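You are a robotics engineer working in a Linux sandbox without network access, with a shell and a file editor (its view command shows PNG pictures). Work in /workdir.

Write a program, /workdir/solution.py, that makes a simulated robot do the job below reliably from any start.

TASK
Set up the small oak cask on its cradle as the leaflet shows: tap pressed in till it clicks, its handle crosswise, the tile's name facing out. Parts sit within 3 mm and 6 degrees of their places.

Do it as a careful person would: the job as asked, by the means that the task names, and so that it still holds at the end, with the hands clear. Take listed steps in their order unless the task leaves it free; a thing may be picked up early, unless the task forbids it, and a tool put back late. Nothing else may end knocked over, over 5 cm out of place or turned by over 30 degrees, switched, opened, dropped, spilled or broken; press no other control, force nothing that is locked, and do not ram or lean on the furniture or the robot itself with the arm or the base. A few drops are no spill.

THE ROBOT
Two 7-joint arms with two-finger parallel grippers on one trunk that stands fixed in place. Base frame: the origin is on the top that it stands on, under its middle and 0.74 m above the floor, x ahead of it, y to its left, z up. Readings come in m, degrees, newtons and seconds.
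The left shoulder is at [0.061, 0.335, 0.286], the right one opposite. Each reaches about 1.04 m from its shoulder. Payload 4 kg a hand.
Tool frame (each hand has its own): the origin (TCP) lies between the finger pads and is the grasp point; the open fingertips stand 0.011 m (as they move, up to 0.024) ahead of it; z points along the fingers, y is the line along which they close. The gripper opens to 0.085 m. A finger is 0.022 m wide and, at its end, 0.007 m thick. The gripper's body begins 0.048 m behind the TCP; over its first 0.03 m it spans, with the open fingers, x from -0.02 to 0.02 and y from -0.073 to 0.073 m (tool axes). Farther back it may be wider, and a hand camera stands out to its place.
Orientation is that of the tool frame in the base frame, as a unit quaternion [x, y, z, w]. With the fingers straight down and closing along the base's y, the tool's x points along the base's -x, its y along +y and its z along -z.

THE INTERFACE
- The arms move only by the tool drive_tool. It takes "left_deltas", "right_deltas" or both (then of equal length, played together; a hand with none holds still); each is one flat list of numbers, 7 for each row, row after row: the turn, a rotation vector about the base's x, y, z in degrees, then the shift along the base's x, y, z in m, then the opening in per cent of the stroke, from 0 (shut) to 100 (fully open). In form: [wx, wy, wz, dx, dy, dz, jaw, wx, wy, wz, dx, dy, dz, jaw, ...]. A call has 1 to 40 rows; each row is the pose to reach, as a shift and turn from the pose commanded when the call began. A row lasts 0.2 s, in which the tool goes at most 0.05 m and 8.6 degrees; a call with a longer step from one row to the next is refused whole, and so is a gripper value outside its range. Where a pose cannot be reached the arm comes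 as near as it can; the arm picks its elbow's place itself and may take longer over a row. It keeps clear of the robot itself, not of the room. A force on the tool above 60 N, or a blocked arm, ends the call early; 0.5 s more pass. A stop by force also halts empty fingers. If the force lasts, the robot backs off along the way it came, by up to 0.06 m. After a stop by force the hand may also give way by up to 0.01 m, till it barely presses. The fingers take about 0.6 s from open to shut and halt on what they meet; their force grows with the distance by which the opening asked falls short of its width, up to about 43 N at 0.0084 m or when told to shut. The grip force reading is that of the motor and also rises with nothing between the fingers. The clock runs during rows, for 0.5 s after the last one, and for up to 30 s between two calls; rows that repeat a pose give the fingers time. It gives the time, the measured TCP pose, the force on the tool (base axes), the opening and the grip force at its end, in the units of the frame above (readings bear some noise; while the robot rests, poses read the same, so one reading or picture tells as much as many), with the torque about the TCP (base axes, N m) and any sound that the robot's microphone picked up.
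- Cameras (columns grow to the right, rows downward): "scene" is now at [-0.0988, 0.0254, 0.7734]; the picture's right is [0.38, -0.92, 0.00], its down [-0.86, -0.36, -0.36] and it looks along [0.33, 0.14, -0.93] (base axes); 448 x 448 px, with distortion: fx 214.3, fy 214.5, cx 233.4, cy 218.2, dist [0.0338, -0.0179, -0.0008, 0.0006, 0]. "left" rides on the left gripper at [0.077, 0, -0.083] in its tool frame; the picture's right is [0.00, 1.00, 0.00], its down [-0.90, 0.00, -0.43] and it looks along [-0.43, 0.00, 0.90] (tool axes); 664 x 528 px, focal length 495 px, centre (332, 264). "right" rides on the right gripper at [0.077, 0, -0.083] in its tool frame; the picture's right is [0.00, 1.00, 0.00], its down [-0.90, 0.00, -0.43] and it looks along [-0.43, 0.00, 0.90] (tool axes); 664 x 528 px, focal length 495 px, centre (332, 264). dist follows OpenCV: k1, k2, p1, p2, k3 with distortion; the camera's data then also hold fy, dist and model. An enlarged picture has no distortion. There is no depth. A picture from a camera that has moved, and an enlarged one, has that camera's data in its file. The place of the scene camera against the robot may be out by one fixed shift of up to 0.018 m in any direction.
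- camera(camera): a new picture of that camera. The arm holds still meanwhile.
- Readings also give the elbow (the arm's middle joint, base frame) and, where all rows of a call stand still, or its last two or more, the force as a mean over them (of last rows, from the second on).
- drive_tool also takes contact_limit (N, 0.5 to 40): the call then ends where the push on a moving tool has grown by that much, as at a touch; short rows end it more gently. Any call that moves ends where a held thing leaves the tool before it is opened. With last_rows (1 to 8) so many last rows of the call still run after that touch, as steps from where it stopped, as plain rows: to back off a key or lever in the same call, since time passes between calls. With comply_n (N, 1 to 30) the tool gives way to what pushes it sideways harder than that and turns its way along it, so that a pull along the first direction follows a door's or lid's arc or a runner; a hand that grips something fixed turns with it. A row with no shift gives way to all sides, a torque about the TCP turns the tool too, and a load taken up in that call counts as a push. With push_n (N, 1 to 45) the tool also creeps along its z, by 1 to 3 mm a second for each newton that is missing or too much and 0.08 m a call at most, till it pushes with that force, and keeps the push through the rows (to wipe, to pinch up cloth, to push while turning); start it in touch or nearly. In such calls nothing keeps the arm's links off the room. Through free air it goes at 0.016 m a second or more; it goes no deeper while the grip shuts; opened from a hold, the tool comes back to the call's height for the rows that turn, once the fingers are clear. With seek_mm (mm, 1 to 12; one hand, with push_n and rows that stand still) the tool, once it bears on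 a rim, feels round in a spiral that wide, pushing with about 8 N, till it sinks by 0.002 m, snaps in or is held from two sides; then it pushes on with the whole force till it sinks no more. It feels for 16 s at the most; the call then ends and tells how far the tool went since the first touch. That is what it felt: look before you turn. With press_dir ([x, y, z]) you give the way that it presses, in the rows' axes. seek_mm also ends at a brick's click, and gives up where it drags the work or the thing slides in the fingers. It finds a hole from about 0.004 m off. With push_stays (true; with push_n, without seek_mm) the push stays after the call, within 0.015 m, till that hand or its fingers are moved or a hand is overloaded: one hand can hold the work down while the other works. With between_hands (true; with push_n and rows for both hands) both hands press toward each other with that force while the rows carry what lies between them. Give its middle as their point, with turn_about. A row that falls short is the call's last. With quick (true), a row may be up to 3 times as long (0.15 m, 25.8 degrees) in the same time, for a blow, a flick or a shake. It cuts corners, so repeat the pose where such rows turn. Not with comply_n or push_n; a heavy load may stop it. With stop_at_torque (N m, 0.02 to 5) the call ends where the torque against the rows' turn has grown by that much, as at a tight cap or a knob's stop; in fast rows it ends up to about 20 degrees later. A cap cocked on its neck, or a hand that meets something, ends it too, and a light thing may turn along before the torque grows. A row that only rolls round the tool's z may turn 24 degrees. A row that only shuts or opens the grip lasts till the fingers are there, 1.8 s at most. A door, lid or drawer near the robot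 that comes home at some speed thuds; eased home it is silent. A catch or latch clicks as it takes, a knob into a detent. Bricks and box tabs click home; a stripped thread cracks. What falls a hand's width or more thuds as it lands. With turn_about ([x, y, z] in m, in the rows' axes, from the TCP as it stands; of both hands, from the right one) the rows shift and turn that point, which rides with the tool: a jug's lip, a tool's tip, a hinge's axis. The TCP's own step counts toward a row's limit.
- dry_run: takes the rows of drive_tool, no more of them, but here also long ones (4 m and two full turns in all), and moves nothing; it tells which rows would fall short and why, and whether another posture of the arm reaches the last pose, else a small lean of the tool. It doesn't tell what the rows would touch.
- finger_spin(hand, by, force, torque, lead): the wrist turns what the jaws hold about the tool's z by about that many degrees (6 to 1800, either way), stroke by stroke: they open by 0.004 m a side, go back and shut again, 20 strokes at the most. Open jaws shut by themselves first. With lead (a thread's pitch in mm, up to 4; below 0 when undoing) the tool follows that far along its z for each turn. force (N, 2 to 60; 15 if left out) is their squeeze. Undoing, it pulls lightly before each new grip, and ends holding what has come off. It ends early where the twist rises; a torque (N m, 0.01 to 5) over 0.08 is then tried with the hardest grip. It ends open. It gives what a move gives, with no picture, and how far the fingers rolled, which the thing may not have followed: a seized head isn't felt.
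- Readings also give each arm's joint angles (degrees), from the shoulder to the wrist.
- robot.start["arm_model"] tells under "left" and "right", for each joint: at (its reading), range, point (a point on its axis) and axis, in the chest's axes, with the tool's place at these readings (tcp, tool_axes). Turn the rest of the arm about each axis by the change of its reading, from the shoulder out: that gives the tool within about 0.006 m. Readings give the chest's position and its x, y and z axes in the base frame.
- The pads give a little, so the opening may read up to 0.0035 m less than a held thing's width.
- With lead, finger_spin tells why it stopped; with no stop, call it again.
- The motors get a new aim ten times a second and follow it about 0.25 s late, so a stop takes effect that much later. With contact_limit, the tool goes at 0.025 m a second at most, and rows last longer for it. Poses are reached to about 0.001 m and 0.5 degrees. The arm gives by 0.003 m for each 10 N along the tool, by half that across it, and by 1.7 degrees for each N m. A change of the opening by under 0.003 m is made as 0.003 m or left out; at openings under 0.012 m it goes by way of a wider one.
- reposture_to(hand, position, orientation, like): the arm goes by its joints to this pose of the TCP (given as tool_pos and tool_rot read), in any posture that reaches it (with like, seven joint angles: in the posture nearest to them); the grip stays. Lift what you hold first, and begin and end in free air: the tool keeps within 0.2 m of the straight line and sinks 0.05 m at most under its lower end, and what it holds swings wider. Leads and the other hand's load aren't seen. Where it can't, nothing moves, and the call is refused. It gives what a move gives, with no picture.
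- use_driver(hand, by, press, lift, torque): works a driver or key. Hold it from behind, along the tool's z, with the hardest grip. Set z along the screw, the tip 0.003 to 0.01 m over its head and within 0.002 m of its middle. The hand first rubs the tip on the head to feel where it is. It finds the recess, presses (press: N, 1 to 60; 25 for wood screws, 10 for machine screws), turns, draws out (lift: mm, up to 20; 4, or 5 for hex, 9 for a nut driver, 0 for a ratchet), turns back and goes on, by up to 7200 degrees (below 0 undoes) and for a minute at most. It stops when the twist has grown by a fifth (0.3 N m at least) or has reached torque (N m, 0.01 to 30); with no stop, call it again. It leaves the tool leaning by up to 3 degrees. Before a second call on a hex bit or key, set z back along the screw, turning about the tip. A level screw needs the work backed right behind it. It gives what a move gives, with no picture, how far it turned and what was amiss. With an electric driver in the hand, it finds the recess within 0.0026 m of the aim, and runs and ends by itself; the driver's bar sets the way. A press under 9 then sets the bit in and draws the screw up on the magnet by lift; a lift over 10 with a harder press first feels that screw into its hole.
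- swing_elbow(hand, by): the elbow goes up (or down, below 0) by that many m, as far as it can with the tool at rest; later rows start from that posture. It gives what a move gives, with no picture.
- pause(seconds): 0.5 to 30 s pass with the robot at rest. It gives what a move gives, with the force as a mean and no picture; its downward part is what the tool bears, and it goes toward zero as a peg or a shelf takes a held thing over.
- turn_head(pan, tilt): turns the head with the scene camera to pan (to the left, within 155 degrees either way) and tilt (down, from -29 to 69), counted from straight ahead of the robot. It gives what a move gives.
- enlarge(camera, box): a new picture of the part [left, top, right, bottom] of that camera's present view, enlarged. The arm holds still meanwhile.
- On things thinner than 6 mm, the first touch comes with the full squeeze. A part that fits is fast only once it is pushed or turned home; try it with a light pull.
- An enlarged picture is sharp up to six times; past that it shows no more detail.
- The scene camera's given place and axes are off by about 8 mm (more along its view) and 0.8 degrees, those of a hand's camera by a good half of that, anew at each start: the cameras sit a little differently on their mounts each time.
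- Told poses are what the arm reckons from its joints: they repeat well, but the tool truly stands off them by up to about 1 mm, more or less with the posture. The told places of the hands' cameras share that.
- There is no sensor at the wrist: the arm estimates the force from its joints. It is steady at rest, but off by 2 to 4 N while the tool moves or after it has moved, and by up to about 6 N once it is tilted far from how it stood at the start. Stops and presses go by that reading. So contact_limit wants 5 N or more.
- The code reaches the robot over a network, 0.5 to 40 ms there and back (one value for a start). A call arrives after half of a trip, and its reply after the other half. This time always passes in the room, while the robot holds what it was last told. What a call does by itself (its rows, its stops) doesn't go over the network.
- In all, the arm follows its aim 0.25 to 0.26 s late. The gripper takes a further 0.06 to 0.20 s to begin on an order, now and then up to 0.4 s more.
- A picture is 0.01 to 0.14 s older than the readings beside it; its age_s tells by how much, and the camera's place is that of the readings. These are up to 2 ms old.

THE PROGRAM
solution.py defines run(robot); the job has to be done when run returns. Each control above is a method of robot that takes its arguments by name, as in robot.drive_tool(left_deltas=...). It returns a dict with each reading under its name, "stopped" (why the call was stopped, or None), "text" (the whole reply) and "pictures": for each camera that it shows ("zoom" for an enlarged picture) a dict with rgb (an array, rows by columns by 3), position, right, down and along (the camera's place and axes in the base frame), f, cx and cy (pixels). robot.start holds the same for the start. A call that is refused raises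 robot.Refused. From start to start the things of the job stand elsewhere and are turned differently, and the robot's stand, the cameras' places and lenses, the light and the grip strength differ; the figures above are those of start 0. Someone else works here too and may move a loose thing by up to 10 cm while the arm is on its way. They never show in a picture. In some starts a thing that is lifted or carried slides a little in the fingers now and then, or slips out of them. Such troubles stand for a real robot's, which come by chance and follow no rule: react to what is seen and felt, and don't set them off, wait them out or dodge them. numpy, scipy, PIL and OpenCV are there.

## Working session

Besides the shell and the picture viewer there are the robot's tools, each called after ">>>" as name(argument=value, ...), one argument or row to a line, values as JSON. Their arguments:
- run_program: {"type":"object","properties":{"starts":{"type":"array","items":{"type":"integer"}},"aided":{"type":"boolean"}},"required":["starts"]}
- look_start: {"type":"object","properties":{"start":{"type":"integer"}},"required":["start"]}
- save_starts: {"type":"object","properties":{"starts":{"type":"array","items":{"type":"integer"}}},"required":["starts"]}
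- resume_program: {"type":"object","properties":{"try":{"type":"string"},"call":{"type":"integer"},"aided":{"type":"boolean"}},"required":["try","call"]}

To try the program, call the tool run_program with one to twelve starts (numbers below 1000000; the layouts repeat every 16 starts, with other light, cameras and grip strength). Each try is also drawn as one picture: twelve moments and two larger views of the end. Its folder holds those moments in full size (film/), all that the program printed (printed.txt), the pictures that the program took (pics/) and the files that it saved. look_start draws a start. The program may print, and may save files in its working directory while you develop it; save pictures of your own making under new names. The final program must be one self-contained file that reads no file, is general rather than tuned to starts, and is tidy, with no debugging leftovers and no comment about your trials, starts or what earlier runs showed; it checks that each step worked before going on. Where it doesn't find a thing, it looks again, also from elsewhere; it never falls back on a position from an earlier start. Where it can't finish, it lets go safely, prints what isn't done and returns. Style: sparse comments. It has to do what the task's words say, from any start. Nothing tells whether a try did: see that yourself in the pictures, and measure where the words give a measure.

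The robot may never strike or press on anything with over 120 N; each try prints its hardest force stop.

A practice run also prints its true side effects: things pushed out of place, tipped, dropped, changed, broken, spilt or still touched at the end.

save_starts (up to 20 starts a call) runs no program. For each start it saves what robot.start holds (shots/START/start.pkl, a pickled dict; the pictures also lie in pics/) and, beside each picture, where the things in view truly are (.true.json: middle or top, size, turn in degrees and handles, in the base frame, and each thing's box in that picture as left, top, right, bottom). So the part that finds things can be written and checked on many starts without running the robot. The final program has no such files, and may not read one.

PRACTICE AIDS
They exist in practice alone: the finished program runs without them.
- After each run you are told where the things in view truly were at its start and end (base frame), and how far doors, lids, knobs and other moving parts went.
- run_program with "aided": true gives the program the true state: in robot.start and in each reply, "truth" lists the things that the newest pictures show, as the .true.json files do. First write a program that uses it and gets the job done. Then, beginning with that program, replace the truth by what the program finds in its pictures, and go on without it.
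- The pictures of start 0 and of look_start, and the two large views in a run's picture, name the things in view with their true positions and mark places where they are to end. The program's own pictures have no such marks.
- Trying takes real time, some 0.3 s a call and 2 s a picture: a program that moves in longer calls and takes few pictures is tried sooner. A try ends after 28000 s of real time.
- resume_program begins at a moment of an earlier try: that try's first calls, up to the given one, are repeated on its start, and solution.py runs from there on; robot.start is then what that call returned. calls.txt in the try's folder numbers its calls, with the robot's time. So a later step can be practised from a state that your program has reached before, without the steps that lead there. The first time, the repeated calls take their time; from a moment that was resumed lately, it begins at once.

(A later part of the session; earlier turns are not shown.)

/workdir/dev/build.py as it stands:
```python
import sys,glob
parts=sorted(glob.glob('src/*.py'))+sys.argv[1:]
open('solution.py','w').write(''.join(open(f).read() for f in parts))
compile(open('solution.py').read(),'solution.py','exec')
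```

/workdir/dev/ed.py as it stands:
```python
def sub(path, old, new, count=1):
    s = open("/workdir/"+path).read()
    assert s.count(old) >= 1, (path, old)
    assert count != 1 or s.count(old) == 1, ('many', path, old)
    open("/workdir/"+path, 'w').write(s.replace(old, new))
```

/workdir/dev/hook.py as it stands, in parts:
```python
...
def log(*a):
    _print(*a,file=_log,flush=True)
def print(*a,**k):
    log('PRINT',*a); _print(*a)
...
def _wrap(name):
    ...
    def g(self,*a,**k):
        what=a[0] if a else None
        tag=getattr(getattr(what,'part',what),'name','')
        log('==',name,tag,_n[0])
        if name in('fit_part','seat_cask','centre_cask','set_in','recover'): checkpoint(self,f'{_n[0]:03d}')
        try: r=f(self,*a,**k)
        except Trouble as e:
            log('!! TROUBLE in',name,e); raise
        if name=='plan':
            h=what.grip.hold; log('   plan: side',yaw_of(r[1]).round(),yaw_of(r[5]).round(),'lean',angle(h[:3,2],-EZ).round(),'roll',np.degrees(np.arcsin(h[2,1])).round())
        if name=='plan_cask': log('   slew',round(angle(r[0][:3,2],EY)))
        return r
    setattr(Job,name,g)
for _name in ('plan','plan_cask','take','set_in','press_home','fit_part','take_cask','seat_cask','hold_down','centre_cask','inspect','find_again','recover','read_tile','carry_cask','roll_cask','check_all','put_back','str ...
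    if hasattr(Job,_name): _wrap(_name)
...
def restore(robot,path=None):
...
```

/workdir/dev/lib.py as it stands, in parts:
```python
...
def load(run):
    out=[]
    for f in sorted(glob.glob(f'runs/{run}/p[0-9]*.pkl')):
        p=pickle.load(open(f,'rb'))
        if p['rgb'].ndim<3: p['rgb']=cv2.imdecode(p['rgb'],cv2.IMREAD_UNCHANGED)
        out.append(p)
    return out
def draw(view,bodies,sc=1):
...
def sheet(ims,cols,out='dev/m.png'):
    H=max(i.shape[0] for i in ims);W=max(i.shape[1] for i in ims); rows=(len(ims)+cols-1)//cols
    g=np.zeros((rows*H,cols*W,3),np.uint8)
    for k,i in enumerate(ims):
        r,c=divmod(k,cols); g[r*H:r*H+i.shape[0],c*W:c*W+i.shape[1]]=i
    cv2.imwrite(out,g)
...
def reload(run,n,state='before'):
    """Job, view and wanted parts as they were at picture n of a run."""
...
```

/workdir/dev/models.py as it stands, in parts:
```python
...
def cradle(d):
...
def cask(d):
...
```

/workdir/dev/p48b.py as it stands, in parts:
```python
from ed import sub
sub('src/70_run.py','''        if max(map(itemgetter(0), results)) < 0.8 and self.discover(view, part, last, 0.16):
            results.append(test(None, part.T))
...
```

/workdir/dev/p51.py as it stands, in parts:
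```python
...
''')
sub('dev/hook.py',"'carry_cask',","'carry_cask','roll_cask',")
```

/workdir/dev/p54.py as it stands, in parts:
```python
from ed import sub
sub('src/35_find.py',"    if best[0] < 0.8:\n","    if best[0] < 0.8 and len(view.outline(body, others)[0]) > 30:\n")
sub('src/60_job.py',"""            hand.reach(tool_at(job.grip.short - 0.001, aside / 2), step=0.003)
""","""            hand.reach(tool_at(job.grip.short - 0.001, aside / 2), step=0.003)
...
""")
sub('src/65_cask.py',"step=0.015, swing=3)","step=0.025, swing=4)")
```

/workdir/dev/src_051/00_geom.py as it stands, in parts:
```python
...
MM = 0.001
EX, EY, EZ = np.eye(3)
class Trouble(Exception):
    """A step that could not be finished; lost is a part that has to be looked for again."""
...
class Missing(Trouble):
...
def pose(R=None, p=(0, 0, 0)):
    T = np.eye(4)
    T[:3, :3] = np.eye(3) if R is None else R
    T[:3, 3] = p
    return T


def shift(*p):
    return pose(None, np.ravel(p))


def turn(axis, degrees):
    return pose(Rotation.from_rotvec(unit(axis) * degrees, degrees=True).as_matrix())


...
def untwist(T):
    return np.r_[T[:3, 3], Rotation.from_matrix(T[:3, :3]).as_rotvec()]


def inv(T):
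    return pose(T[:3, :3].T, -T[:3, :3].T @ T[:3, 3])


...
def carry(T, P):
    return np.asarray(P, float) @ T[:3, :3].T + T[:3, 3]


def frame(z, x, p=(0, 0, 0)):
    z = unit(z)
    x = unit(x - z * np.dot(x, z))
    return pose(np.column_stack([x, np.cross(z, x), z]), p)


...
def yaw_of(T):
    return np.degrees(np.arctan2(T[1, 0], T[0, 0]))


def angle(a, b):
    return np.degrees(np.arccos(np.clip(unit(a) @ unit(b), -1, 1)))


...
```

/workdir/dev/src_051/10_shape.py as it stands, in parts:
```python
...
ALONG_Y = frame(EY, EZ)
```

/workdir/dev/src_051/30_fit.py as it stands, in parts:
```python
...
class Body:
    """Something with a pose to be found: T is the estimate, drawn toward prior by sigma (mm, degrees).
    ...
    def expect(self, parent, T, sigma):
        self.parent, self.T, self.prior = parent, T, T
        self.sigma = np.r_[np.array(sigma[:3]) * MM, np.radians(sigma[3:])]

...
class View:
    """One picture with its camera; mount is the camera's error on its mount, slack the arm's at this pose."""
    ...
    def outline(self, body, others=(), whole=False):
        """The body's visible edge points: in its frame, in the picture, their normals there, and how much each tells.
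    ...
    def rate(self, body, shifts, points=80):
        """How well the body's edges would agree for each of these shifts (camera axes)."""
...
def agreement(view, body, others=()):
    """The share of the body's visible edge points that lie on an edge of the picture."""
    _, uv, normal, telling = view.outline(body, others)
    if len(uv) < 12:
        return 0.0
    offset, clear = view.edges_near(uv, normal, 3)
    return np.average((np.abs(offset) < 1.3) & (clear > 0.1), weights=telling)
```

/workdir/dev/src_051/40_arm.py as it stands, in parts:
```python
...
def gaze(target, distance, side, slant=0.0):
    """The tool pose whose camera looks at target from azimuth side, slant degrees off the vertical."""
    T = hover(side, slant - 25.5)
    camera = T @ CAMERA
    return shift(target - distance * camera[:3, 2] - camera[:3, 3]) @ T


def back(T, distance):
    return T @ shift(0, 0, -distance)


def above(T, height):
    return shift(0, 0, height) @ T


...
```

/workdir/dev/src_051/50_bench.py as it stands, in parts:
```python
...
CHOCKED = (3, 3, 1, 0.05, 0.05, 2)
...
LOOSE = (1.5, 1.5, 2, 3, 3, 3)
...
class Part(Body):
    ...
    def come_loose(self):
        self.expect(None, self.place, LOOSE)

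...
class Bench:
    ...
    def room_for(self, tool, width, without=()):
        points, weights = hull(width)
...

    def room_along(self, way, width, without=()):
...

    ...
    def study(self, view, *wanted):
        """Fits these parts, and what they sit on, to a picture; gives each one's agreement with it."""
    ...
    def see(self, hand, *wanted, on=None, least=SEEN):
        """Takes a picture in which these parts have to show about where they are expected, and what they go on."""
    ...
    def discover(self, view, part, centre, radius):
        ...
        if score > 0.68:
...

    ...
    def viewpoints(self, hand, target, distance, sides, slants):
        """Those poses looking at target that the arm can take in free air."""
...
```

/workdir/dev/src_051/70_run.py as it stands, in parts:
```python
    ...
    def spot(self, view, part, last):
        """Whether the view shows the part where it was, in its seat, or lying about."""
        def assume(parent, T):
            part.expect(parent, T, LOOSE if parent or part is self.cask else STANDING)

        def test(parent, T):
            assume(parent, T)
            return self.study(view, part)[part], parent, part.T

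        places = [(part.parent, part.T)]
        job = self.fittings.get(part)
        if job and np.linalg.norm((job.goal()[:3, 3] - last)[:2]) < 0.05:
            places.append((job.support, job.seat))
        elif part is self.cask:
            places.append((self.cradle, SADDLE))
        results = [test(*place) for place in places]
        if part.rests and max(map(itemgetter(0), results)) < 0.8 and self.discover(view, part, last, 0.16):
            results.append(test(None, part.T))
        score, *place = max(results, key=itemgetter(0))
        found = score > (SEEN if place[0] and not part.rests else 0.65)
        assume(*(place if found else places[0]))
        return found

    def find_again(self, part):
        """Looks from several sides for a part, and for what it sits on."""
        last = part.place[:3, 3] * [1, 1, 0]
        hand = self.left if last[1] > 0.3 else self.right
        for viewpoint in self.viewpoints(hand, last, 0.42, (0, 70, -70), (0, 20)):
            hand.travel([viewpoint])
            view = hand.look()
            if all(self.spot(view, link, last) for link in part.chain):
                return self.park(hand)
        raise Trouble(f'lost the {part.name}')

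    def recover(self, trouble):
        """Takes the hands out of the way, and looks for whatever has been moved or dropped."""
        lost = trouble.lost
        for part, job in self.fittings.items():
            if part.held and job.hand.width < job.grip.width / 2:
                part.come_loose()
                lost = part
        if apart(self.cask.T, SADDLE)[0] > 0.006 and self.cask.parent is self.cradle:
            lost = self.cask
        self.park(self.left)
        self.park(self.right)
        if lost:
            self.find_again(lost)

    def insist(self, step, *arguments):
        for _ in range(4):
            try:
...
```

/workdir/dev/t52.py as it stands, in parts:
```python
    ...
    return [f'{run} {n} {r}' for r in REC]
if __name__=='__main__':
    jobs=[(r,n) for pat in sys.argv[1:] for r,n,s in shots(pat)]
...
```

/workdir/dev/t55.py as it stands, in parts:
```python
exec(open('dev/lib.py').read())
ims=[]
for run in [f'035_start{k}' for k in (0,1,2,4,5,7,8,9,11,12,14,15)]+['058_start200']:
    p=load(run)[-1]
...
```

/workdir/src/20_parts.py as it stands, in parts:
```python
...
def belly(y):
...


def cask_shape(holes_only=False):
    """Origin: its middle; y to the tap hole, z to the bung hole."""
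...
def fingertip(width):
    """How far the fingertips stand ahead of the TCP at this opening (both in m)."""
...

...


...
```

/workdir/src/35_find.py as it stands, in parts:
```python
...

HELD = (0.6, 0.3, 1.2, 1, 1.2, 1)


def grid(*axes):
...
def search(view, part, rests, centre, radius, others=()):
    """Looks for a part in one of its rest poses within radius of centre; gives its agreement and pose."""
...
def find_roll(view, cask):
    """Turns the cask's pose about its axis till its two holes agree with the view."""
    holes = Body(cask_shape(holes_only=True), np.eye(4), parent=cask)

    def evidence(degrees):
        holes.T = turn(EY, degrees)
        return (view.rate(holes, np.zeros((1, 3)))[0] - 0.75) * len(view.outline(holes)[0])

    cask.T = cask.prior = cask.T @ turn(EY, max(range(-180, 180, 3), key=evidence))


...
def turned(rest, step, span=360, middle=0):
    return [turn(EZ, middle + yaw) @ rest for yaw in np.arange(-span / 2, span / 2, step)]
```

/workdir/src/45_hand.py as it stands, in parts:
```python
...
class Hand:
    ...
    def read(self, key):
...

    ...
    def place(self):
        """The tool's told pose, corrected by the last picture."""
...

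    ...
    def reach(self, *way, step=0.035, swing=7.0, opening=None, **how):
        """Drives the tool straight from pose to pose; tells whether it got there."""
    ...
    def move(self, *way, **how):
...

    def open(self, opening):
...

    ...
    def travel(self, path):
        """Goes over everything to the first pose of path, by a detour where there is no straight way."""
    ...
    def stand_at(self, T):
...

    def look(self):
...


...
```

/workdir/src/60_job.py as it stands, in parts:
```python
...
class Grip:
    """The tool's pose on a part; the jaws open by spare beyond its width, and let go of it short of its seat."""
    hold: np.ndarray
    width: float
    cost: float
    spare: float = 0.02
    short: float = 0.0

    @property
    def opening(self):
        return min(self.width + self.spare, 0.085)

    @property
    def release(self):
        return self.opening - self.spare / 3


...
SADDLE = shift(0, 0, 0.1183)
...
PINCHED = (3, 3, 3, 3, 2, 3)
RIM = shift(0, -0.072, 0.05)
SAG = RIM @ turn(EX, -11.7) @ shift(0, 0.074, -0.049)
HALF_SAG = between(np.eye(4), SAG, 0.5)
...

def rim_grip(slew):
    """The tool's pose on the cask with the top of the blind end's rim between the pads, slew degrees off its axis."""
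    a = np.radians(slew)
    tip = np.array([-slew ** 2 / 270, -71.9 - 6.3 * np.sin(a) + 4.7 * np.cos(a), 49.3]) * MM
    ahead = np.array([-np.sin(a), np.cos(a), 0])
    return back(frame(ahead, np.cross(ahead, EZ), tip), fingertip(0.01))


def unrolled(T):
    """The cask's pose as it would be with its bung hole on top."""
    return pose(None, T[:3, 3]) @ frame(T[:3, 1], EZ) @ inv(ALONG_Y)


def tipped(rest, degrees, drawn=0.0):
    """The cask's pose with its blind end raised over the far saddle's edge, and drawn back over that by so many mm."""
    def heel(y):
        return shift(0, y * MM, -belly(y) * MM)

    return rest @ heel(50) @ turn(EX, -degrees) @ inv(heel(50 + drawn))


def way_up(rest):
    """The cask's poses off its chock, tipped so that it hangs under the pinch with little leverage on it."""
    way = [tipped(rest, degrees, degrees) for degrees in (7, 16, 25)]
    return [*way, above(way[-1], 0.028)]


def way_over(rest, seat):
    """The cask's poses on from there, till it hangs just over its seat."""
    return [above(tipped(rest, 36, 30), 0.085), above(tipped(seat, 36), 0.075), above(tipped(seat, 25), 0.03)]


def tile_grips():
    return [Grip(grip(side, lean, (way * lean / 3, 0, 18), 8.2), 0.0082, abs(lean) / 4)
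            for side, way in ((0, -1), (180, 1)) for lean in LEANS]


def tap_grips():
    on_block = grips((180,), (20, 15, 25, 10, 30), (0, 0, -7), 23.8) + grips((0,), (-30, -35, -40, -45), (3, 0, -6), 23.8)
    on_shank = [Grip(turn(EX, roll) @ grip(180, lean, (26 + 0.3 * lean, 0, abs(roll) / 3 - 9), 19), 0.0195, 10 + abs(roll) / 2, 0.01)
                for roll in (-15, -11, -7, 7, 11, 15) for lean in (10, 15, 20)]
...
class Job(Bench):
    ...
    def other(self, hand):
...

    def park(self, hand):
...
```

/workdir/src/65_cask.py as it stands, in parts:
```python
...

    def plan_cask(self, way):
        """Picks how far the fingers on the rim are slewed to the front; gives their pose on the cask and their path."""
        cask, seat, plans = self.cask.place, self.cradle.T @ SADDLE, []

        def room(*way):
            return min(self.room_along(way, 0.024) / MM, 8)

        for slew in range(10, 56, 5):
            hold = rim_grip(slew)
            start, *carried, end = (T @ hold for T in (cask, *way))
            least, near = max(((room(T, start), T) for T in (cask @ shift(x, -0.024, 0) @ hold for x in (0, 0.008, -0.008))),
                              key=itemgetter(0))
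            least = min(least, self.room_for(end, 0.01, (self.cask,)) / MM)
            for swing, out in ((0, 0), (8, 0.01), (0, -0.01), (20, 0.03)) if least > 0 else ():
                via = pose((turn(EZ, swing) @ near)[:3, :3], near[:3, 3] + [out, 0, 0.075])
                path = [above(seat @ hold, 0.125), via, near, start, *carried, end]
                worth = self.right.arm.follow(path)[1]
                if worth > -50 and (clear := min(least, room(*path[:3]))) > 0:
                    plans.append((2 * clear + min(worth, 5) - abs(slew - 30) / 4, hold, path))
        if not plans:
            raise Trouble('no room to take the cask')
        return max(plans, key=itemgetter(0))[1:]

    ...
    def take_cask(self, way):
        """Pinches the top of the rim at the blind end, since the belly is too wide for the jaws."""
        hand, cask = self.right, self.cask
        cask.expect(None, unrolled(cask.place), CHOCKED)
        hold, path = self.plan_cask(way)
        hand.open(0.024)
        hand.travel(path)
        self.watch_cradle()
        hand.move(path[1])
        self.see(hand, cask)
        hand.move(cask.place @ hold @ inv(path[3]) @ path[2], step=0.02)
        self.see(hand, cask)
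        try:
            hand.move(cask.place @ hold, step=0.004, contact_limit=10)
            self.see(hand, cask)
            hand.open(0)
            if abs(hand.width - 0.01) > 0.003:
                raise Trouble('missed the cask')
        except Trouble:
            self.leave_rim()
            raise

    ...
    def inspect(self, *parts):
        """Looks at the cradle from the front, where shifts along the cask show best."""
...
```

View /workdir/dev/m.png

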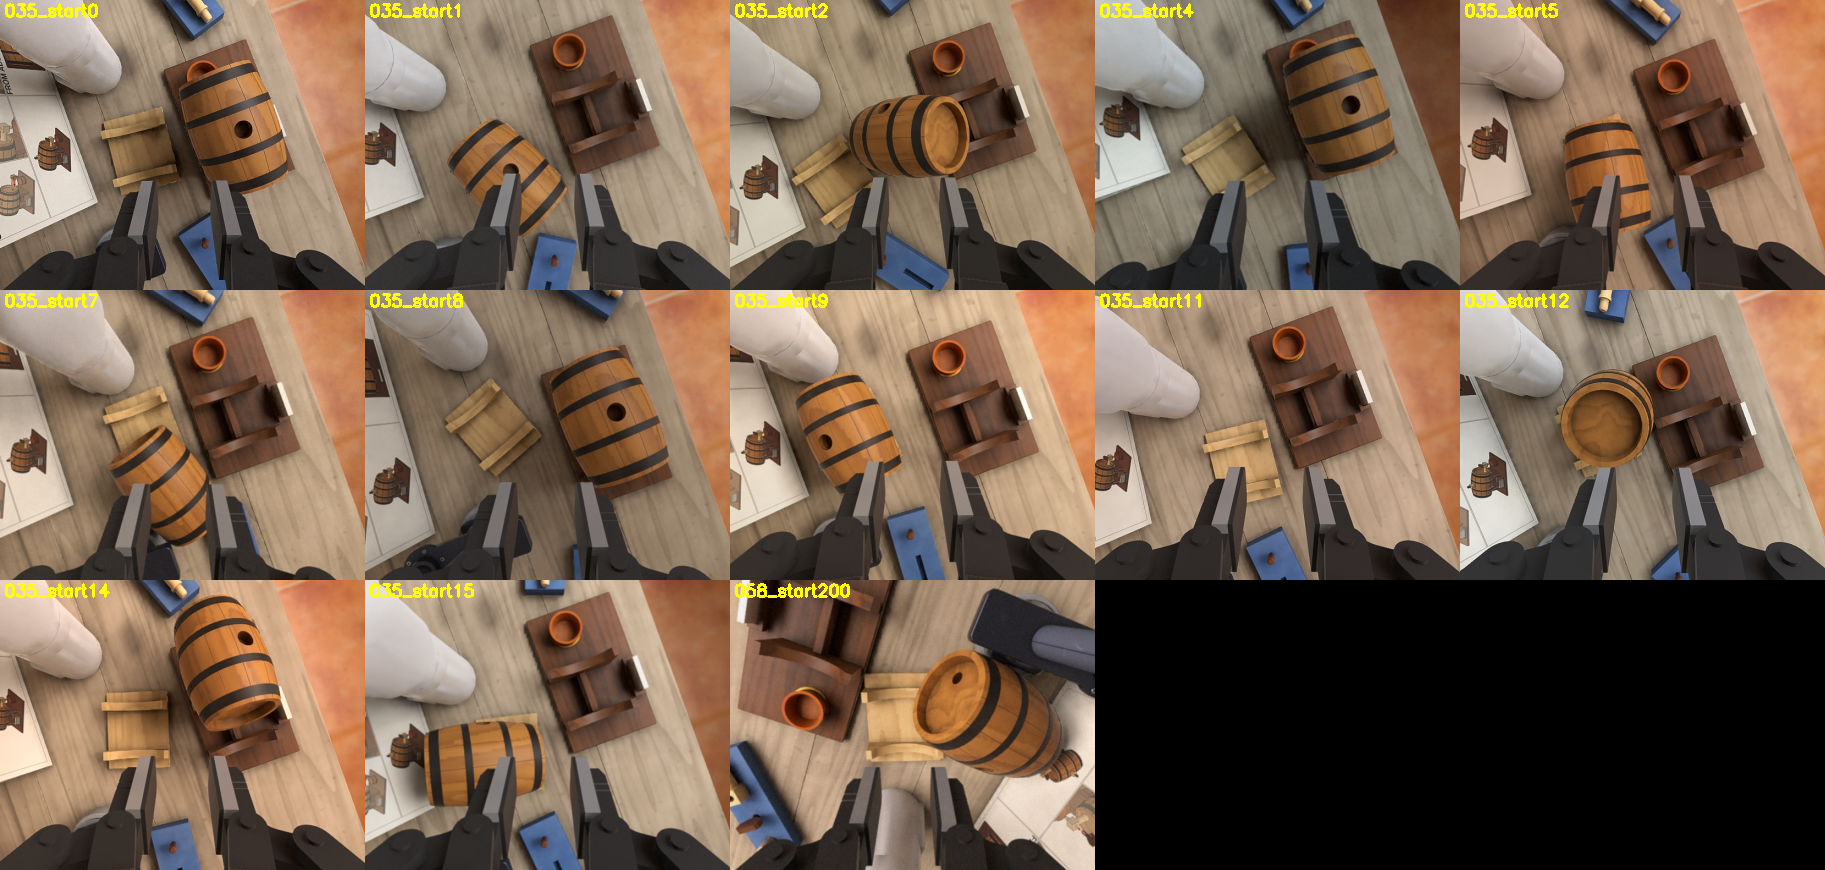

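```bash
cd /workdir; cat > dev/t56.py <<'E'
exec(open('dev/lib.py').read())
from multiprocessing import Pool
def tumbled():
    rests=[]
    for tilt in np.radians(np.arange(0,91,10)):
        low=max(0.062*np.cos(tilt),0.08*np.sin(tilt)+0.052*np.cos(tilt))
        for lift in (0.006,0.03):
            rests+=turned(shift(0,0,low+lift)@turn(EX,-np.degrees(tilt)),10/max(np.cos(tilt),0.03),360 if tilt else 180)
    return rests
def one(a):
    run,k=a
    P=load(run); p=P[k]
    n=max(int(f[-7:-4]) for f in glob.glob(f'runs/{run}/s[0-9]*.pkl') if pickle.load(open(f,'rb'))['wanted']==['cask'])
    j,v,_=reload(run,n); h=j.right
    j.readings['right_grip_width']=p['width']; v=View(p,h)
    t=time.time(); R=tumbled()
    s,T=search(v,j.cask,R,np.array([0.17,0.15,0]),0.2)
    j.cask.expect(None,T,LOOSE); a=agreement(v,j.cask); s2=j.study(v,j.cask)[j.cask]; T=j.cask.T
    im=cv2.resize(draw(v,[j.cask]),None,fx=.55,fy=.55,interpolation=cv2.INTER_AREA); cv2.putText(im,f'{run} {s:.2f} {s2:.2f}',(4,16),0,.55,(0,255,255),2)
    return f'{run} {len(R)} {s:.2f} {a:.2f} {s2:.2f} at {T[:3,3]*1e3} tilt {90-angle(T[:3,1],-EZ):.0f} yaw {np.degrees(np.arctan2(-T[0,1],T[1,1])):.0f} {time.time()-t:.0f}s',im
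if __name__=='__main__':
    jobs=[(f'035_start{k}',-1) for k in (0,1,2,4,5,7,8,9,11,12,14,15)]+[('058_start200',k) for k in (-3,-2,-1)]
    with Pool(2) as p: R=p.map(one,jobs,1)
    for r in R: print(r[0])
    sheet([r[1] for r in R],5)
E
OMP_NUM_THREADS=1 OPENBLAS_NUM_THREADS=1 python3 dev/t56.py
```

```text
035_start0 426 0.44 0.44 0.44 at [238.42 143.51 104.34] tilt 8 yaw -179 31s
035_start1 426 0.93 0.93 0.93 at [169.92 120.86  74.85] tilt 1 yaw 26 23s
035_start2 426 0.88 0.88 0.88 at [229.54 178.41  93.32] tilt 43 yaw 71 24s
035_start4 426 0.47 0.47 0.97 at [287.28 184.3  116.95] tilt 5 yaw -180 30s
035_start5 426 0.88 0.88 0.88 at [125.3  109.42  78.92] tilt 11 yaw -7 33s
035_start7 426 0.69 0.69 0.84 at [ 95.92 105.04  68.12] tilt 12 yaw -164 38s
035_start8 426 0.37 0.37 0.40 at [238.02 125.14  97.02] tilt -2 yaw 2 33s
035_start9 426 0.86 0.86 0.89 at [ 89.02 170.39  75.22] tilt -0 yaw 5 34s
035_start11 426 0.35 0.35 0.35 at [277.67 192.57  67.07] tilt -1 yaw -90 30s
035_start12 426 0.87 0.87 0.89 at [169.55 201.69 100.39] tilt 72 yaw -16 34s
035_start14 426 0.83 0.83 0.87 at [285.99 199.99 114.78] tilt 17 yaw -3 36s
035_start15 426 0.89 0.89 0.89 at [ 88.44 168.94  85.71] tilt 20 yaw -105 31s
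058_start200 426 0.43 0.50 0.51 at [ 10.03 102.42  92.34] tilt 29 yaw 75 37s
058_start200 426 0.48 0.48 0.48 at [ 44.26  95.29 102.34] tilt 59 yaw 118 39s
058_start200 426 0.45 0.45 0.84 at [  3.61 102.03  81.08] tilt 24 yaw 76 37s
```

View /workdir/dev/m.png

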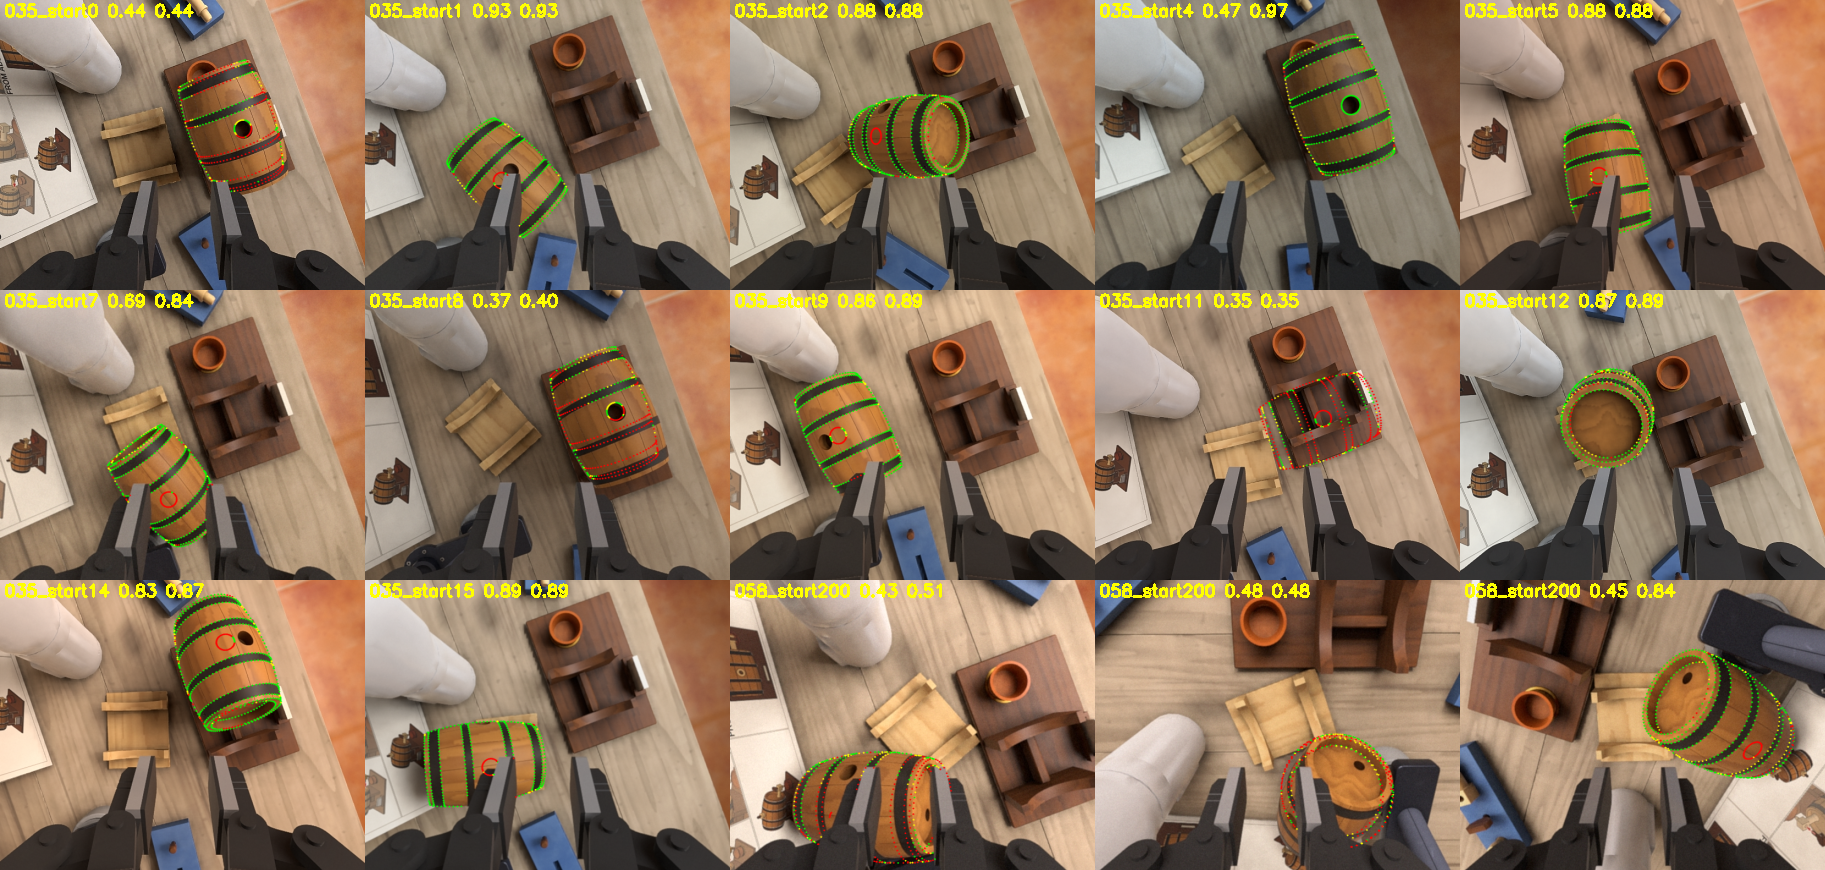

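```bash
cd /workdir; cp -r src dev/src_058; cat > dev/p55.py <<'E'
from ed import sub
sub('src/35_find.py','''    """Turns the cask's pose about its axis till its two holes agree with the view."""
    holes = Body(cask_shape(holes_only=True), np.eye(4), parent=cask)

    def evidence(degrees):
        holes.T = turn(EY, degrees)
        return (view.rate(holes, np.zeros((1, 3)))[0] - 0.75) * len(view.outline(holes)[0])

    cask.T = cask.prior = cask.T @ turn(EY, max(range(-180, 180, 3), key=evidence))
''','''    """Turns the cask's pose about its axis, and end for end, till its two holes agree with a view into one end."""
    holes = Body(cask_shape(holes_only=True), np.eye(4), parent=cask)

    def evidence(T):
        holes.T = T
        return (view.rate(holes, np.zeros((1, 3)))[0] - 0.75) * len(view.outline(holes)[0])

    turns = [end @ turn(EY, degrees) for end in ENDS for degrees in range(-180, 180, 3)]
    cask.T = cask.prior = cask.T @ max(turns, key=evidence)
''')
sub('src/35_find.py',"HELD = (0.6, 0.3, 1.2, 1, 1.2, 1)\n","HELD = (0.6, 0.3, 1.2, 1, 1.2, 1)\nENDS = (np.eye(4), turn(EZ, 180))\n")
sub('src/35_find.py','''np.arange(-span / 2, span / 2, step)]
''','''np.arange(-span / 2, span / 2, step)]


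def tumbled():
    """The poses in which a cask may come to rest after a fall."""
    rests = []
    for tilt in range(0, 91, 10):
        sine, cosine = np.sin(np.radians(tilt)), np.cos(np.radians(tilt))
        for height in np.arange(max(0.066, 0.08 * sine + 0.056 * cosine), 0.126, 0.014):
            rests += turned(shift(0, 0, height) @ turn(EX, -tilt), 10 / max(cosine, 0.03), 360 if tilt else 180)
    return rests
''')
s=open('src/60_job.py').read()
a=s.index('def rim_grip'); b=s.index('def tile_grips')
s=s[:a]+'''def rim_grip(slew):
    """The tool's pose on the cask with the top of the rim at -y between the pads, slew degrees off its axis."""
    a, side = np.radians(abs(slew)), np.sign(slew)
    tip = np.array([-side * slew ** 2 / 270, -71.9 - 6.3 * np.sin(a) + 4.7 * np.cos(a), 49.3]) * MM
    ahead = np.array([-side * np.sin(a), np.cos(a), 0])
    return back(frame(ahead, side * np.cross(ahead, EZ), tip), fingertip(0.01))


def slope(T):
    """By how many degrees the cask's end at -y is raised."""
    return angle(T[:3, 1], EZ) - 90


def unrolled(T, seat):
    """The cask's pose as it would be with its bung hole on top; if it stands on end, on top once it is laid in seat."""
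    return pose(None, T[:3, 3]) @ frame(T[:3, 1], EZ if slope(T) < 65 else seat[:3, 1]) @ inv(ALONG_Y)


def tipped(rest, degrees, drawn=0.0):
    """The cask's pose with its end at -y raised over the far saddle's edge, and drawn back over that by so many mm."""
    def heel(y):
        return shift(0, y * MM, -belly(y) * MM)

    return rest @ heel(50) @ turn(EX, -degrees) @ inv(heel(50 + drawn))


def way_up(rest):
    """The cask's poses off its chock, tipped so that it hangs under the pinch with little leverage on it."""
    way = [tipped(rest, degrees, degrees) for degrees in max(25 - slope(rest), 0) * np.array([0.28, 0.64, 1])]
    return [*way, above(way[-1], 0.028)]


def way_over(rest, seat):
    """The cask's poses on from there, till it hangs just over its seat."""
    degrees = max(36 - slope(rest), 0)
    top = tipped(rest, degrees, 0.83 * degrees)
    return [above(top, max(0.085, 0.19 - top[2, 3])), above(tipped(seat, 36), 0.075), above(tipped(seat, 25), 0.03)]


'''+s[b:]
open('src/60_job.py','w').write(s)

s=open('src/65_cask.py').read()
a=s.index('    def plan_cask'); b=s.index('    @property\n    def saddled')
s=s[:a]+'''    def plan_cask(self, hand, rest, seat, way):
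        """Picks the fingers' slew on the rim, to the front if there is room; gives their pose on the cask and their path."""
        def room(*way):
            return min(self.room_along(way, 0.024) / MM, 8)

        def options(slew):
            hold = rim_grip(slew)
            start, *carried, end = (T @ hold for T in (rest, *way))
            least, near = max(((room(T, start), T) for T in (rest @ shift(x, -0.024, 0) @ hold for x in (0, 0.008, -0.008))),
                              key=itemgetter(0))
            least = min(least, self.room_for(end, 0.01, (self.cask,)) / MM)
            for swing, out in ((0, 0), (8, 0.01), (0, -0.01), (20, 0.03)) if least > 0 else ():
                via = pose((turn(EZ, swing) @ near)[:3, :3], near[:3, 3] + [out, 0, 0.075])
                path = [above(seat @ hold, 0.125), via, near, start, *carried, end]
                worth = hand.arm.follow(path)[1]
                if worth > -50 and (clear := min(least, room(*path[:3]))) > 0:
                    yield 2 * clear + min(worth, 5) - abs(abs(slew) - 30) / 4, hold, path

        for side in np.sign(seat[0, 0]) * np.array([1, -1]):
            if plans := [plan for slew in range(10, 56, 5) for plan in options(side * slew)]:
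                return max(plans, key=itemgetter(0))[1:]
        return None

    def watch_cradle(self, hand):
        side = 1 if hand is self.left else -1
        hand.stand_at(gaze(carry(self.cradle.T, (0, 0.04 * side, 0.11)), 0.34, 65 * side, 45))

    def take_cask(self, hand, rest, hold, path):
        """Pinches the top of a rim, since the belly is too wide for the jaws."""
        cask = self.cask
        cask.expect(None, rest, CHOCKED)
        hand.open(0.024)
        hand.travel(path)
        if hand is self.right:
            self.watch_cradle(self.left)
        hand.move(path[1])
        self.see(hand, cask)
        hand.move(cask.place @ inv(rest) @ path[2], step=0.02)
        self.see(hand, cask)
        try:
            hand.move(cask.place @ hold, step=0.004, contact_limit=10)
            self.see(hand, cask)
            hand.open(0)
            if abs(hand.width - 0.01) > 0.003:
                raise Trouble('missed the cask')
        except Trouble:
            self.leave_rim(hand)
            raise

    def leave_rim(self, hand):
        hand.open(0.024)
        hand.reach(shift(-0.03 * self.cask.place[:3, 1]) @ hand.place, step=0.006)

    def carry_cask(self, hand, seat):
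        """Hangs the cask over and lowers it on its heel; the wedge-shaped rim hinges in the pinch, by up to SAG."""
        cask, watcher = self.cask, self.other(hand)
        rest, pinch, width = cask.place, inv(hand.place) @ cask.place, hand.width
        cask.expect(hand, pinch @ SAG, PINCHED)

        def follow(relation, *way, **how):
            hand.move(*(T @ inv(relation) for T in way), **how)

        try:
            follow(pinch @ HALF_SAG, *way_up(rest), step=0.007, swing=2.5)
            if hand.width < min(width, 0.01) - 0.001:
                follow(pinch @ HALF_SAG, *way_up(rest)[-2::-1], rest, step=0.007, swing=2.5)
                cask.expect(None, rest, LOOSE)
                raise Trouble('the cask slid in the pinch')
            follow(pinch @ HALF_SAG, *way_over(rest, seat), step=0.025, swing=4)
            self.watch_cradle(watcher)
            self.study(watcher.look(), self.cradle, cask)
            sunk = -np.degrees(untwist(inv(pinch @ HALF_SAG) @ cask.T)[3])
            cask.expect(hand, cask.T @ RIM @ turn(EX, sunk) @ inv(RIM), PINCHED)
            follow(cask.T, *(tipped(seat, degrees) for degrees in (25, 16, 7)), step=0.006, swing=2)
            self.study(watcher.look(), self.cradle, cask)
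            follow(cask.T, above(seat, 0.001), step=0.003, swing=1.5)
            hand.reach(above(hand.place, -0.003), step=0.002)
        except Trouble as trouble:
            if cask.held and hand.width > 0.005:
                hand.reach(above(hand.place, -0.15), step=0.005, contact_limit=5)
            trouble.lost = cask
            raise
        finally:
            cask.come_loose()
            self.leave_rim(hand)

    def move_cask(self):
        """Carries the cask by its blind end with the right hand, or else by its tap end with the left."""
        cask = self.cask
        for hand, end in zip((self.right, self.left), ENDS):
            seat = self.cradle.T @ SADDLE @ end
            rest = unrolled(cask.place @ end, seat)
            if plan := self.plan_cask(hand, rest, seat, [T @ inv(HALF_SAG) for T in (*way_up(rest), *way_over(rest, seat), seat)]):
                break
        else:
            raise Trouble('no room to take the cask')
        try:
            self.take_cask(hand, rest, *plan)
            self.carry_cask(hand, seat)
        finally:
            cask.expect(None, cask.place @ end, LOOSE)
        if hand is self.left:
            self.park(self.right)

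    def roll_cask(self, degrees):
        """Turns the cask in its saddles by the rim, with a part of its weight taken off them."""
        hand, cask, seat = self.right, self.cask, self.cradle.T @ SADDLE
        rest, rolls = unrolled(cask.place, seat), [turn(EY, t * degrees) for t in (0, 0.5, 1)]
        if not (plan := self.plan_cask(hand, rest, seat, [rest @ roll for roll in rolls])):
            raise Trouble('no room to turn the cask')
        self.take_cask(hand, rest, *plan)
        hand.reach(*(above(cask.place @ roll @ inv(cask.place) @ hand.place, 0.001) for roll in rolls), step=0.004, swing=2)
        self.leave_rim(hand)

    def tell_ends(self):
        """Looks into an end of the fallen cask, to tell the tap end from the blind one."""
        hand, cask = self.right, self.cask
        for T in sorted((cask.place @ end for end in ENDS), key=slope, reverse=True):
            sides = yaw_of(T @ turn(EZ, -90)) + np.array([0, 25, -25])
            slants = np.clip(np.array([55, 40]) - slope(T), 0, 55)
            for viewpoint in self.viewpoints(hand, carry(T, -0.05 * EY), 0.34, sides, slants)[:1]:
                hand.travel([viewpoint])
                view = hand.look()
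                self.study(view, cask)
                find_roll(view, cask)
                return self.park(hand)

'''+s[b:]
open('src/65_cask.py','w').write(s)
sub('src/65_cask.py',"            self.watch_cradle()\n            view","            self.watch_cradle(self.left)\n            view")
sub('src/70_run.py',"""        if part.rests and max(map(itemgetter(0), results)) < 0.8 and self.discover(view, part, last, 0.16):
            results.append(test(None, part.T))
""","""        if max(map(itemgetter(0), results)) < 0.8:
            if part is self.cask:
                score, T = search(view, part, tumbled(), last, 0.2)
                results += [test(None, T)] if score else []
            elif part.rests and self.discover(view, part, last, 0.16):
                results.append(test(None, part.T))
""")
sub('src/70_run.py',"""        for viewpoint in self.viewpoints(hand, last,""","""        if not any(thing.parent is hand for thing in self.parts):
            hand.open(0.085)
        for viewpoint in self.viewpoints(hand, last,""")
sub('src/70_run.py',"""            self.find_again(lost)
""","""            self.find_again(lost)
        if lost is self.cask and not lost.parent:
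            self.tell_ends()
""")
sub('dev/hook.py',"if name=='plan_cask': log('   slew',round(angle(r[0][:3,2],EY)))","if name=='plan_cask': log('   slew',a[0].name,r and round(np.degrees(np.arcsin(-r[0][0,2]))),'rest',np.round(a[1][:3,3]*1e3),'slope',round(slope(a[1])),'yaw',round(yaw_of(a[1])))")
sub('dev/hook.py',"'straighten'):","'straighten','tell_ends'):")
sub('dev/hook.py',"tag=getattr(getattr(what,'part',what),'name','')","tag=getattr(getattr(what,'part',what),'name','') if not isinstance(what,Hand) else ''")
E
PYTHONPATH=dev python3 dev/p55.py
python3 - <<'E'
s=open('/workdir/dev/t56.py').read()
a=s.index('def tumbled'); b=s.index('def one')
s=s[:a]+s[b:]
s=s.replace("    im=cv2","""    pl=[]
    for flip in ENDS:
      for hand,end in zip((j.right,j.left),ENDS):
        seat=j.cradle.T@SADDLE@end; rest=unrolled(T@flip@end,seat)
        r=j.plan_cask(hand,rest,seat,[X@inv(HALF_SAG) for X in (*way_up(rest),*way_over(rest,seat),seat)])
        pl.append(hand.name[0]+str(r and round(np.degrees(np.arcsin(-r[0][0,2])))))
    im=cv2""").replace("{time.time()-t:.0f}s'","{time.time()-t:.0f}s {pl}'")
open('/workdir/dev/t56.py','w').write(s)
E
OMP_NUM_THREADS=1 OPENBLAS_NUM_THREADS=1 timeout 570 python3 dev/t56.py
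```

```text
035_start0 783 0.97 0.97 0.97 at [237.49 138.53 119.68] tilt 5 yaw -180 71s ['rNone', 'lNone', 'r30', 'l-30']
035_start1 783 0.93 0.93 0.92 at [169.92 120.87  74.81] tilt 1 yaw 26 59s ['r30', 'l-55', 'rNone', 'lNone']
035_start2 783 0.88 0.88 0.88 at [229.55 178.41  93.25] tilt 43 yaw 71 57s ['r10', 'lNone', 'rNone', 'l-10']
035_start4 783 0.97 0.97 0.97 at [286.01 182.94 118.94] tilt 5 yaw -180 60s ['rNone', 'lNone', 'r30', 'l-30']
035_start5 783 0.88 0.88 0.89 at [125.31 109.44  78.86] tilt 11 yaw -7 63s ['r45', 'l-55', 'rNone', 'lNone']
035_start7 783 0.78 0.78 0.84 at [ 94.61 104.73  68.09] tilt 12 yaw -164 70s ['rNone', 'lNone', 'rNone', 'lNone']
035_start8 783 0.98 0.98 0.98 at [235.24 116.75 121.58] tilt 5 yaw 3 67s ['r30', 'l-30', 'rNone', 'lNone']
035_start9 783 0.86 0.86 0.89 at [ 89.16 170.23  75.54] tilt -0 yaw 5 68s ['r30', 'lNone', 'rNone', 'lNone']
035_start11 783 0.34 0.34 0.34 at [277.41 192.64  65.74] tilt -0 yaw -90 60s ['rNone', 'lNone', 'r-50', 'lNone']
035_start12 783 0.74 0.74 0.82 at [168.46 198.27 100.02] tilt 75 yaw -14 64s ['r30', 'lNone', 'rNone', 'l-30']
035_start14 783 0.81 0.81 0.86 at [285.96 199.97 114.78] tilt 17 yaw -3 61s ['r30', 'l-45', 'rNone', 'lNone']
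035_start15 783 0.89 0.89 0.90 at [ 88.43 168.94  85.65] tilt 20 yaw -105 67s ['rNone', 'lNone', 'rNone', 'lNone']
058_start200 783 0.41 0.48 0.77 at [  7.81 102.52  84.07] tilt 25 yaw 76 66s ['r30', 'lNone', 'rNone', 'l-20']
058_start200 783 0.41 0.41 0.41 at [42.43 93.94 94.35] tilt 69 yaw 110 67s ['r30', 'lNone', 'rNone', 'l-30']
058_start200 783 0.52 0.52 0.85 at [  4.5  101.69  80.51] tilt 24 yaw 76 62s ['r30', 'lNone', 'rNone', 'l-20']
```

```bash
cd /workdir; cat > dev/e15.py <<'E'

def run(robot):
    j=restore(robot)
    try:
        j.cask.come_loose(); j.recover(Missing(j.cask)); j.insist(j.seat_cask); j.inspect(j.cask)
    except Trouble as e: print(e); j.left.look()
E
python3 dev/build.py dev/hook.py dev/e15.py; sed -n '70,74p' runs/058_start200/calls.txt | cut -c1-100
```

```text
70 153.2 s drive_tool
71 154.7 s drive_tool
72 156.9 s drive_tool
73 161.5 s reposture_to
74 166.1 s reposture_to
```

>>> resume_program(
  try="058_start200",
  call=72,
)

```text
start 200: the program ran to its end; ended at 457 s after 100 calls; force stops 0; side effects: none; picture: runs/059_start200/film.png
truly, at the start (base frame, m): cask cradle middle [0.256, 0.103, 0.042], turned 90.0 degrees; name tile middle [0.128, -0.191, 0.034], turned 74.0 degrees; drip cup middle [0.297, -0.136, 0.015], turned 106.0 degrees; small oak cask middle [0.061, 0.172, 0.074], turned -158.0 degrees; tap handle middle [0.274, 0.403, 0.032], turned 128.0 degrees; cask bung middle [0.241, 0.447, 0.031], turned 128.0 degrees; vent peg middle [0.149, -0.119, 0.033], turned 74.0 degrees; wooden tap middle [0.324, 0.338, 0.028], turned -142.0 degrees; tap holder middle [0.286, 0.387, 0.012], turned 128.0 degrees; tile holder middle [0.137, -0.162, 0.012], turned 74.0 degrees
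truly, at the end (base frame, m): cask cradle middle [0.256, 0.104, 0.042], turned 90.0 degrees; name tile middle [0.323, 0.071, 0.034], turned 90.0 degrees; drip cup middle [0.235, 0.188, 0.027], turned 105.0 degrees; small oak cask middle [0.234, 0.07, 0.118], turned 180.0 degrees; tap handle middle [0.274, 0.403, 0.032], turned 128.0 degrees; cask bung middle [0.241, 0.447, 0.031], turned 128.0 degrees; vent peg middle [0.149, -0.119, 0.033], turned 74.0 degrees; wooden tap middle [0.324, 0.338, 0.028], turned -142.0 degrees; cask chock middle [0.098, 0.165, 0.02], turned 110.0 degrees; tap holder middle [0.286, 0.387, 0.012], turned 128.0 degrees; tile holder middle [0.137, -0.162, 0.012], turned 74.0 degrees
restoring 058_start200/c072.pkl 0.0
Trying again: the left hand was stopped on its way.
```

>>> resume_program(
  try="035_start2",
  call=65,
)

```text
start 2: the program ran to its end; ended at 390 s after 82 calls; force stops 0; side effects: none; picture: runs/060_start2/film.png
truly, at the start (base frame, m): cask cradle middle [0.356, 0.202, 0.042], turned 90.0 degrees; name tile middle [0.161, -0.066, 0.034], turned 127.0 degrees; drip cup middle [0.385, 0.01, 0.015], turned 82.0 degrees; small oak cask middle [0.132, 0.156, 0.074], turned -147.0 degrees; tap handle middle [0.267, 0.537, 0.032], turned 111.0 degrees; cask bung middle [0.247, 0.588, 0.031], turned 111.0 degrees; wooden tap middle [0.297, 0.46, 0.028], turned -159.0 degrees; tap holder middle [0.274, 0.518, 0.012], turned 111.0 degrees; tile holder middle [0.142, -0.042, 0.012], turned 127.0 degrees; cask chock middle [0.132, 0.156, 0.02], turned 123.0 degrees
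truly, at the end (base frame, m): cask cradle middle [0.368, 0.205, 0.042], turned 89.0 degrees; name tile middle [0.435, 0.173, 0.034], turned 89.0 degrees; drip cup middle [0.348, 0.29, 0.027], turned 87.0 degrees; small oak cask middle [0.347, 0.169, 0.118], turned 179.0 degrees; tap handle middle [0.267, 0.537, 0.032], turned 111.0 degrees; cask bung middle [0.247, 0.588, 0.031], turned 111.0 degrees; vent peg middle [0.115, -0.006, 0.033], turned 127.0 degrees; wooden tap middle [0.297, 0.46, 0.028], turned -159.0 degrees; tile holder middle [0.143, -0.042, 0.012], turned 127.0 degrees; tap holder middle [0.274, 0.518, 0.012], turned 111.0 degrees
restoring 035_start2/c065.pkl 0.0
Trying again: the cask does not sit right.
Trying again: the cask does not sit right.
```

>>> resume_program(
  try="035_start12",
  call=73,
)

```text
start 12: the program ran to its end; ended at 274 s after 31 calls; force stops 0; side effects: none; picture: runs/061_start12/film.png
truly, at the start (base frame, m): cask cradle middle [0.306, 0.152, 0.042], turned 90.0 degrees; drip cup middle [0.38, -0.083, 0.015], turned 124.0 degrees; small oak cask middle [0.124, 0.184, 0.074], turned 177.0 degrees; tap handle middle [0.273, 0.486, 0.032], turned 59.0 degrees; cask bung middle [0.301, 0.533, 0.031], turned 59.0 degrees; vent peg middle [0.175, -0.095, 0.033], turned 115.0 degrees; wooden tap middle [0.231, 0.415, 0.028], turned 149.0 degrees; tap holder middle [0.263, 0.469, 0.012], turned 59.0 degrees; tile holder middle [0.193, -0.136, 0.012], turned 115.0 degrees; cask chock middle [0.124, 0.184, 0.02], turned 87.0 degrees
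truly, at the end (base frame, m): cask cradle middle [0.306, 0.153, 0.042], turned 90.0 degrees; name tile middle [0.373, 0.121, 0.034], turned 90.0 degrees; drip cup middle [0.286, 0.237, 0.027], turned 123.0 degrees; small oak cask middle [0.285, 0.119, 0.118], turned 180.0 degrees; tap handle middle [0.273, 0.486, 0.032], turned 59.0 degrees; cask bung middle [0.301, 0.533, 0.031], turned 59.0 degrees; vent peg middle [0.175, -0.095, 0.033], turned 115.0 degrees; wooden tap middle [0.231, 0.415, 0.028], turned 149.0 degrees; tile holder middle [0.193, -0.136, 0.012], turned 115.0 degrees; cask chock middle [0.129, 0.189, 0.02], turned 93.0 degrees; tap holder middle [0.263, 0.469, 0.012], turned 59.0 degrees
restoring 035_start12/c073.pkl 0.0
```

>>> resume_program(
  try="035_start14",
  call=65,
)

```text
start 14: the program ran to its end; ended at 286 s after 48 calls; force stops 0; side effects: none; picture: runs/062_start14/film.png
truly, at the start (base frame, m): cask cradle middle [0.306, 0.153, 0.042], turned 90.0 degrees; name tile middle [0.106, -0.126, 0.034], turned 84.0 degrees; drip cup middle [0.347, -0.029, 0.015], turned 117.0 degrees; small oak cask middle [0.121, 0.162, 0.074], turned 162.0 degrees; tap handle middle [0.235, 0.466, 0.032], turned 111.0 degrees; cask bung middle [0.216, 0.517, 0.031], turned 111.0 degrees; vent peg middle [0.114, -0.052, 0.033], turned 84.0 degrees; wooden tap middle [0.264, 0.389, 0.028], turned -159.0 degrees; tap holder middle [0.242, 0.447, 0.012], turned 111.0 degrees; tile holder middle [0.109, -0.096, 0.012], turned 84.0 degrees; cask chock middle [0.121, 0.162, 0.02], turned 72.0 degrees
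truly, at the end (base frame, m): cask cradle middle [0.305, 0.152, 0.042], turned 90.0 degrees; name tile middle [0.372, 0.119, 0.034], turned 90.0 degrees; drip cup middle [0.284, 0.237, 0.027], turned 120.0 degrees; small oak cask middle [0.284, 0.12, 0.118], turned 180.0 degrees; tap handle middle [0.235, 0.466, 0.032], turned 111.0 degrees; cask bung middle [0.216, 0.517, 0.031], turned 111.0 degrees; vent peg middle [0.114, -0.052, 0.033], turned 84.0 degrees; wooden tap middle [0.264, 0.389, 0.028], turned -159.0 degrees; cask chock middle [0.12, 0.159, 0.02], turned 72.0 degrees; tap holder middle [0.242, 0.447, 0.012], turned 111.0 degrees; tile holder middle [0.109, -0.096, 0.012], turned 84.0 degrees
restoring 035_start14/c065.pkl 0.0
```

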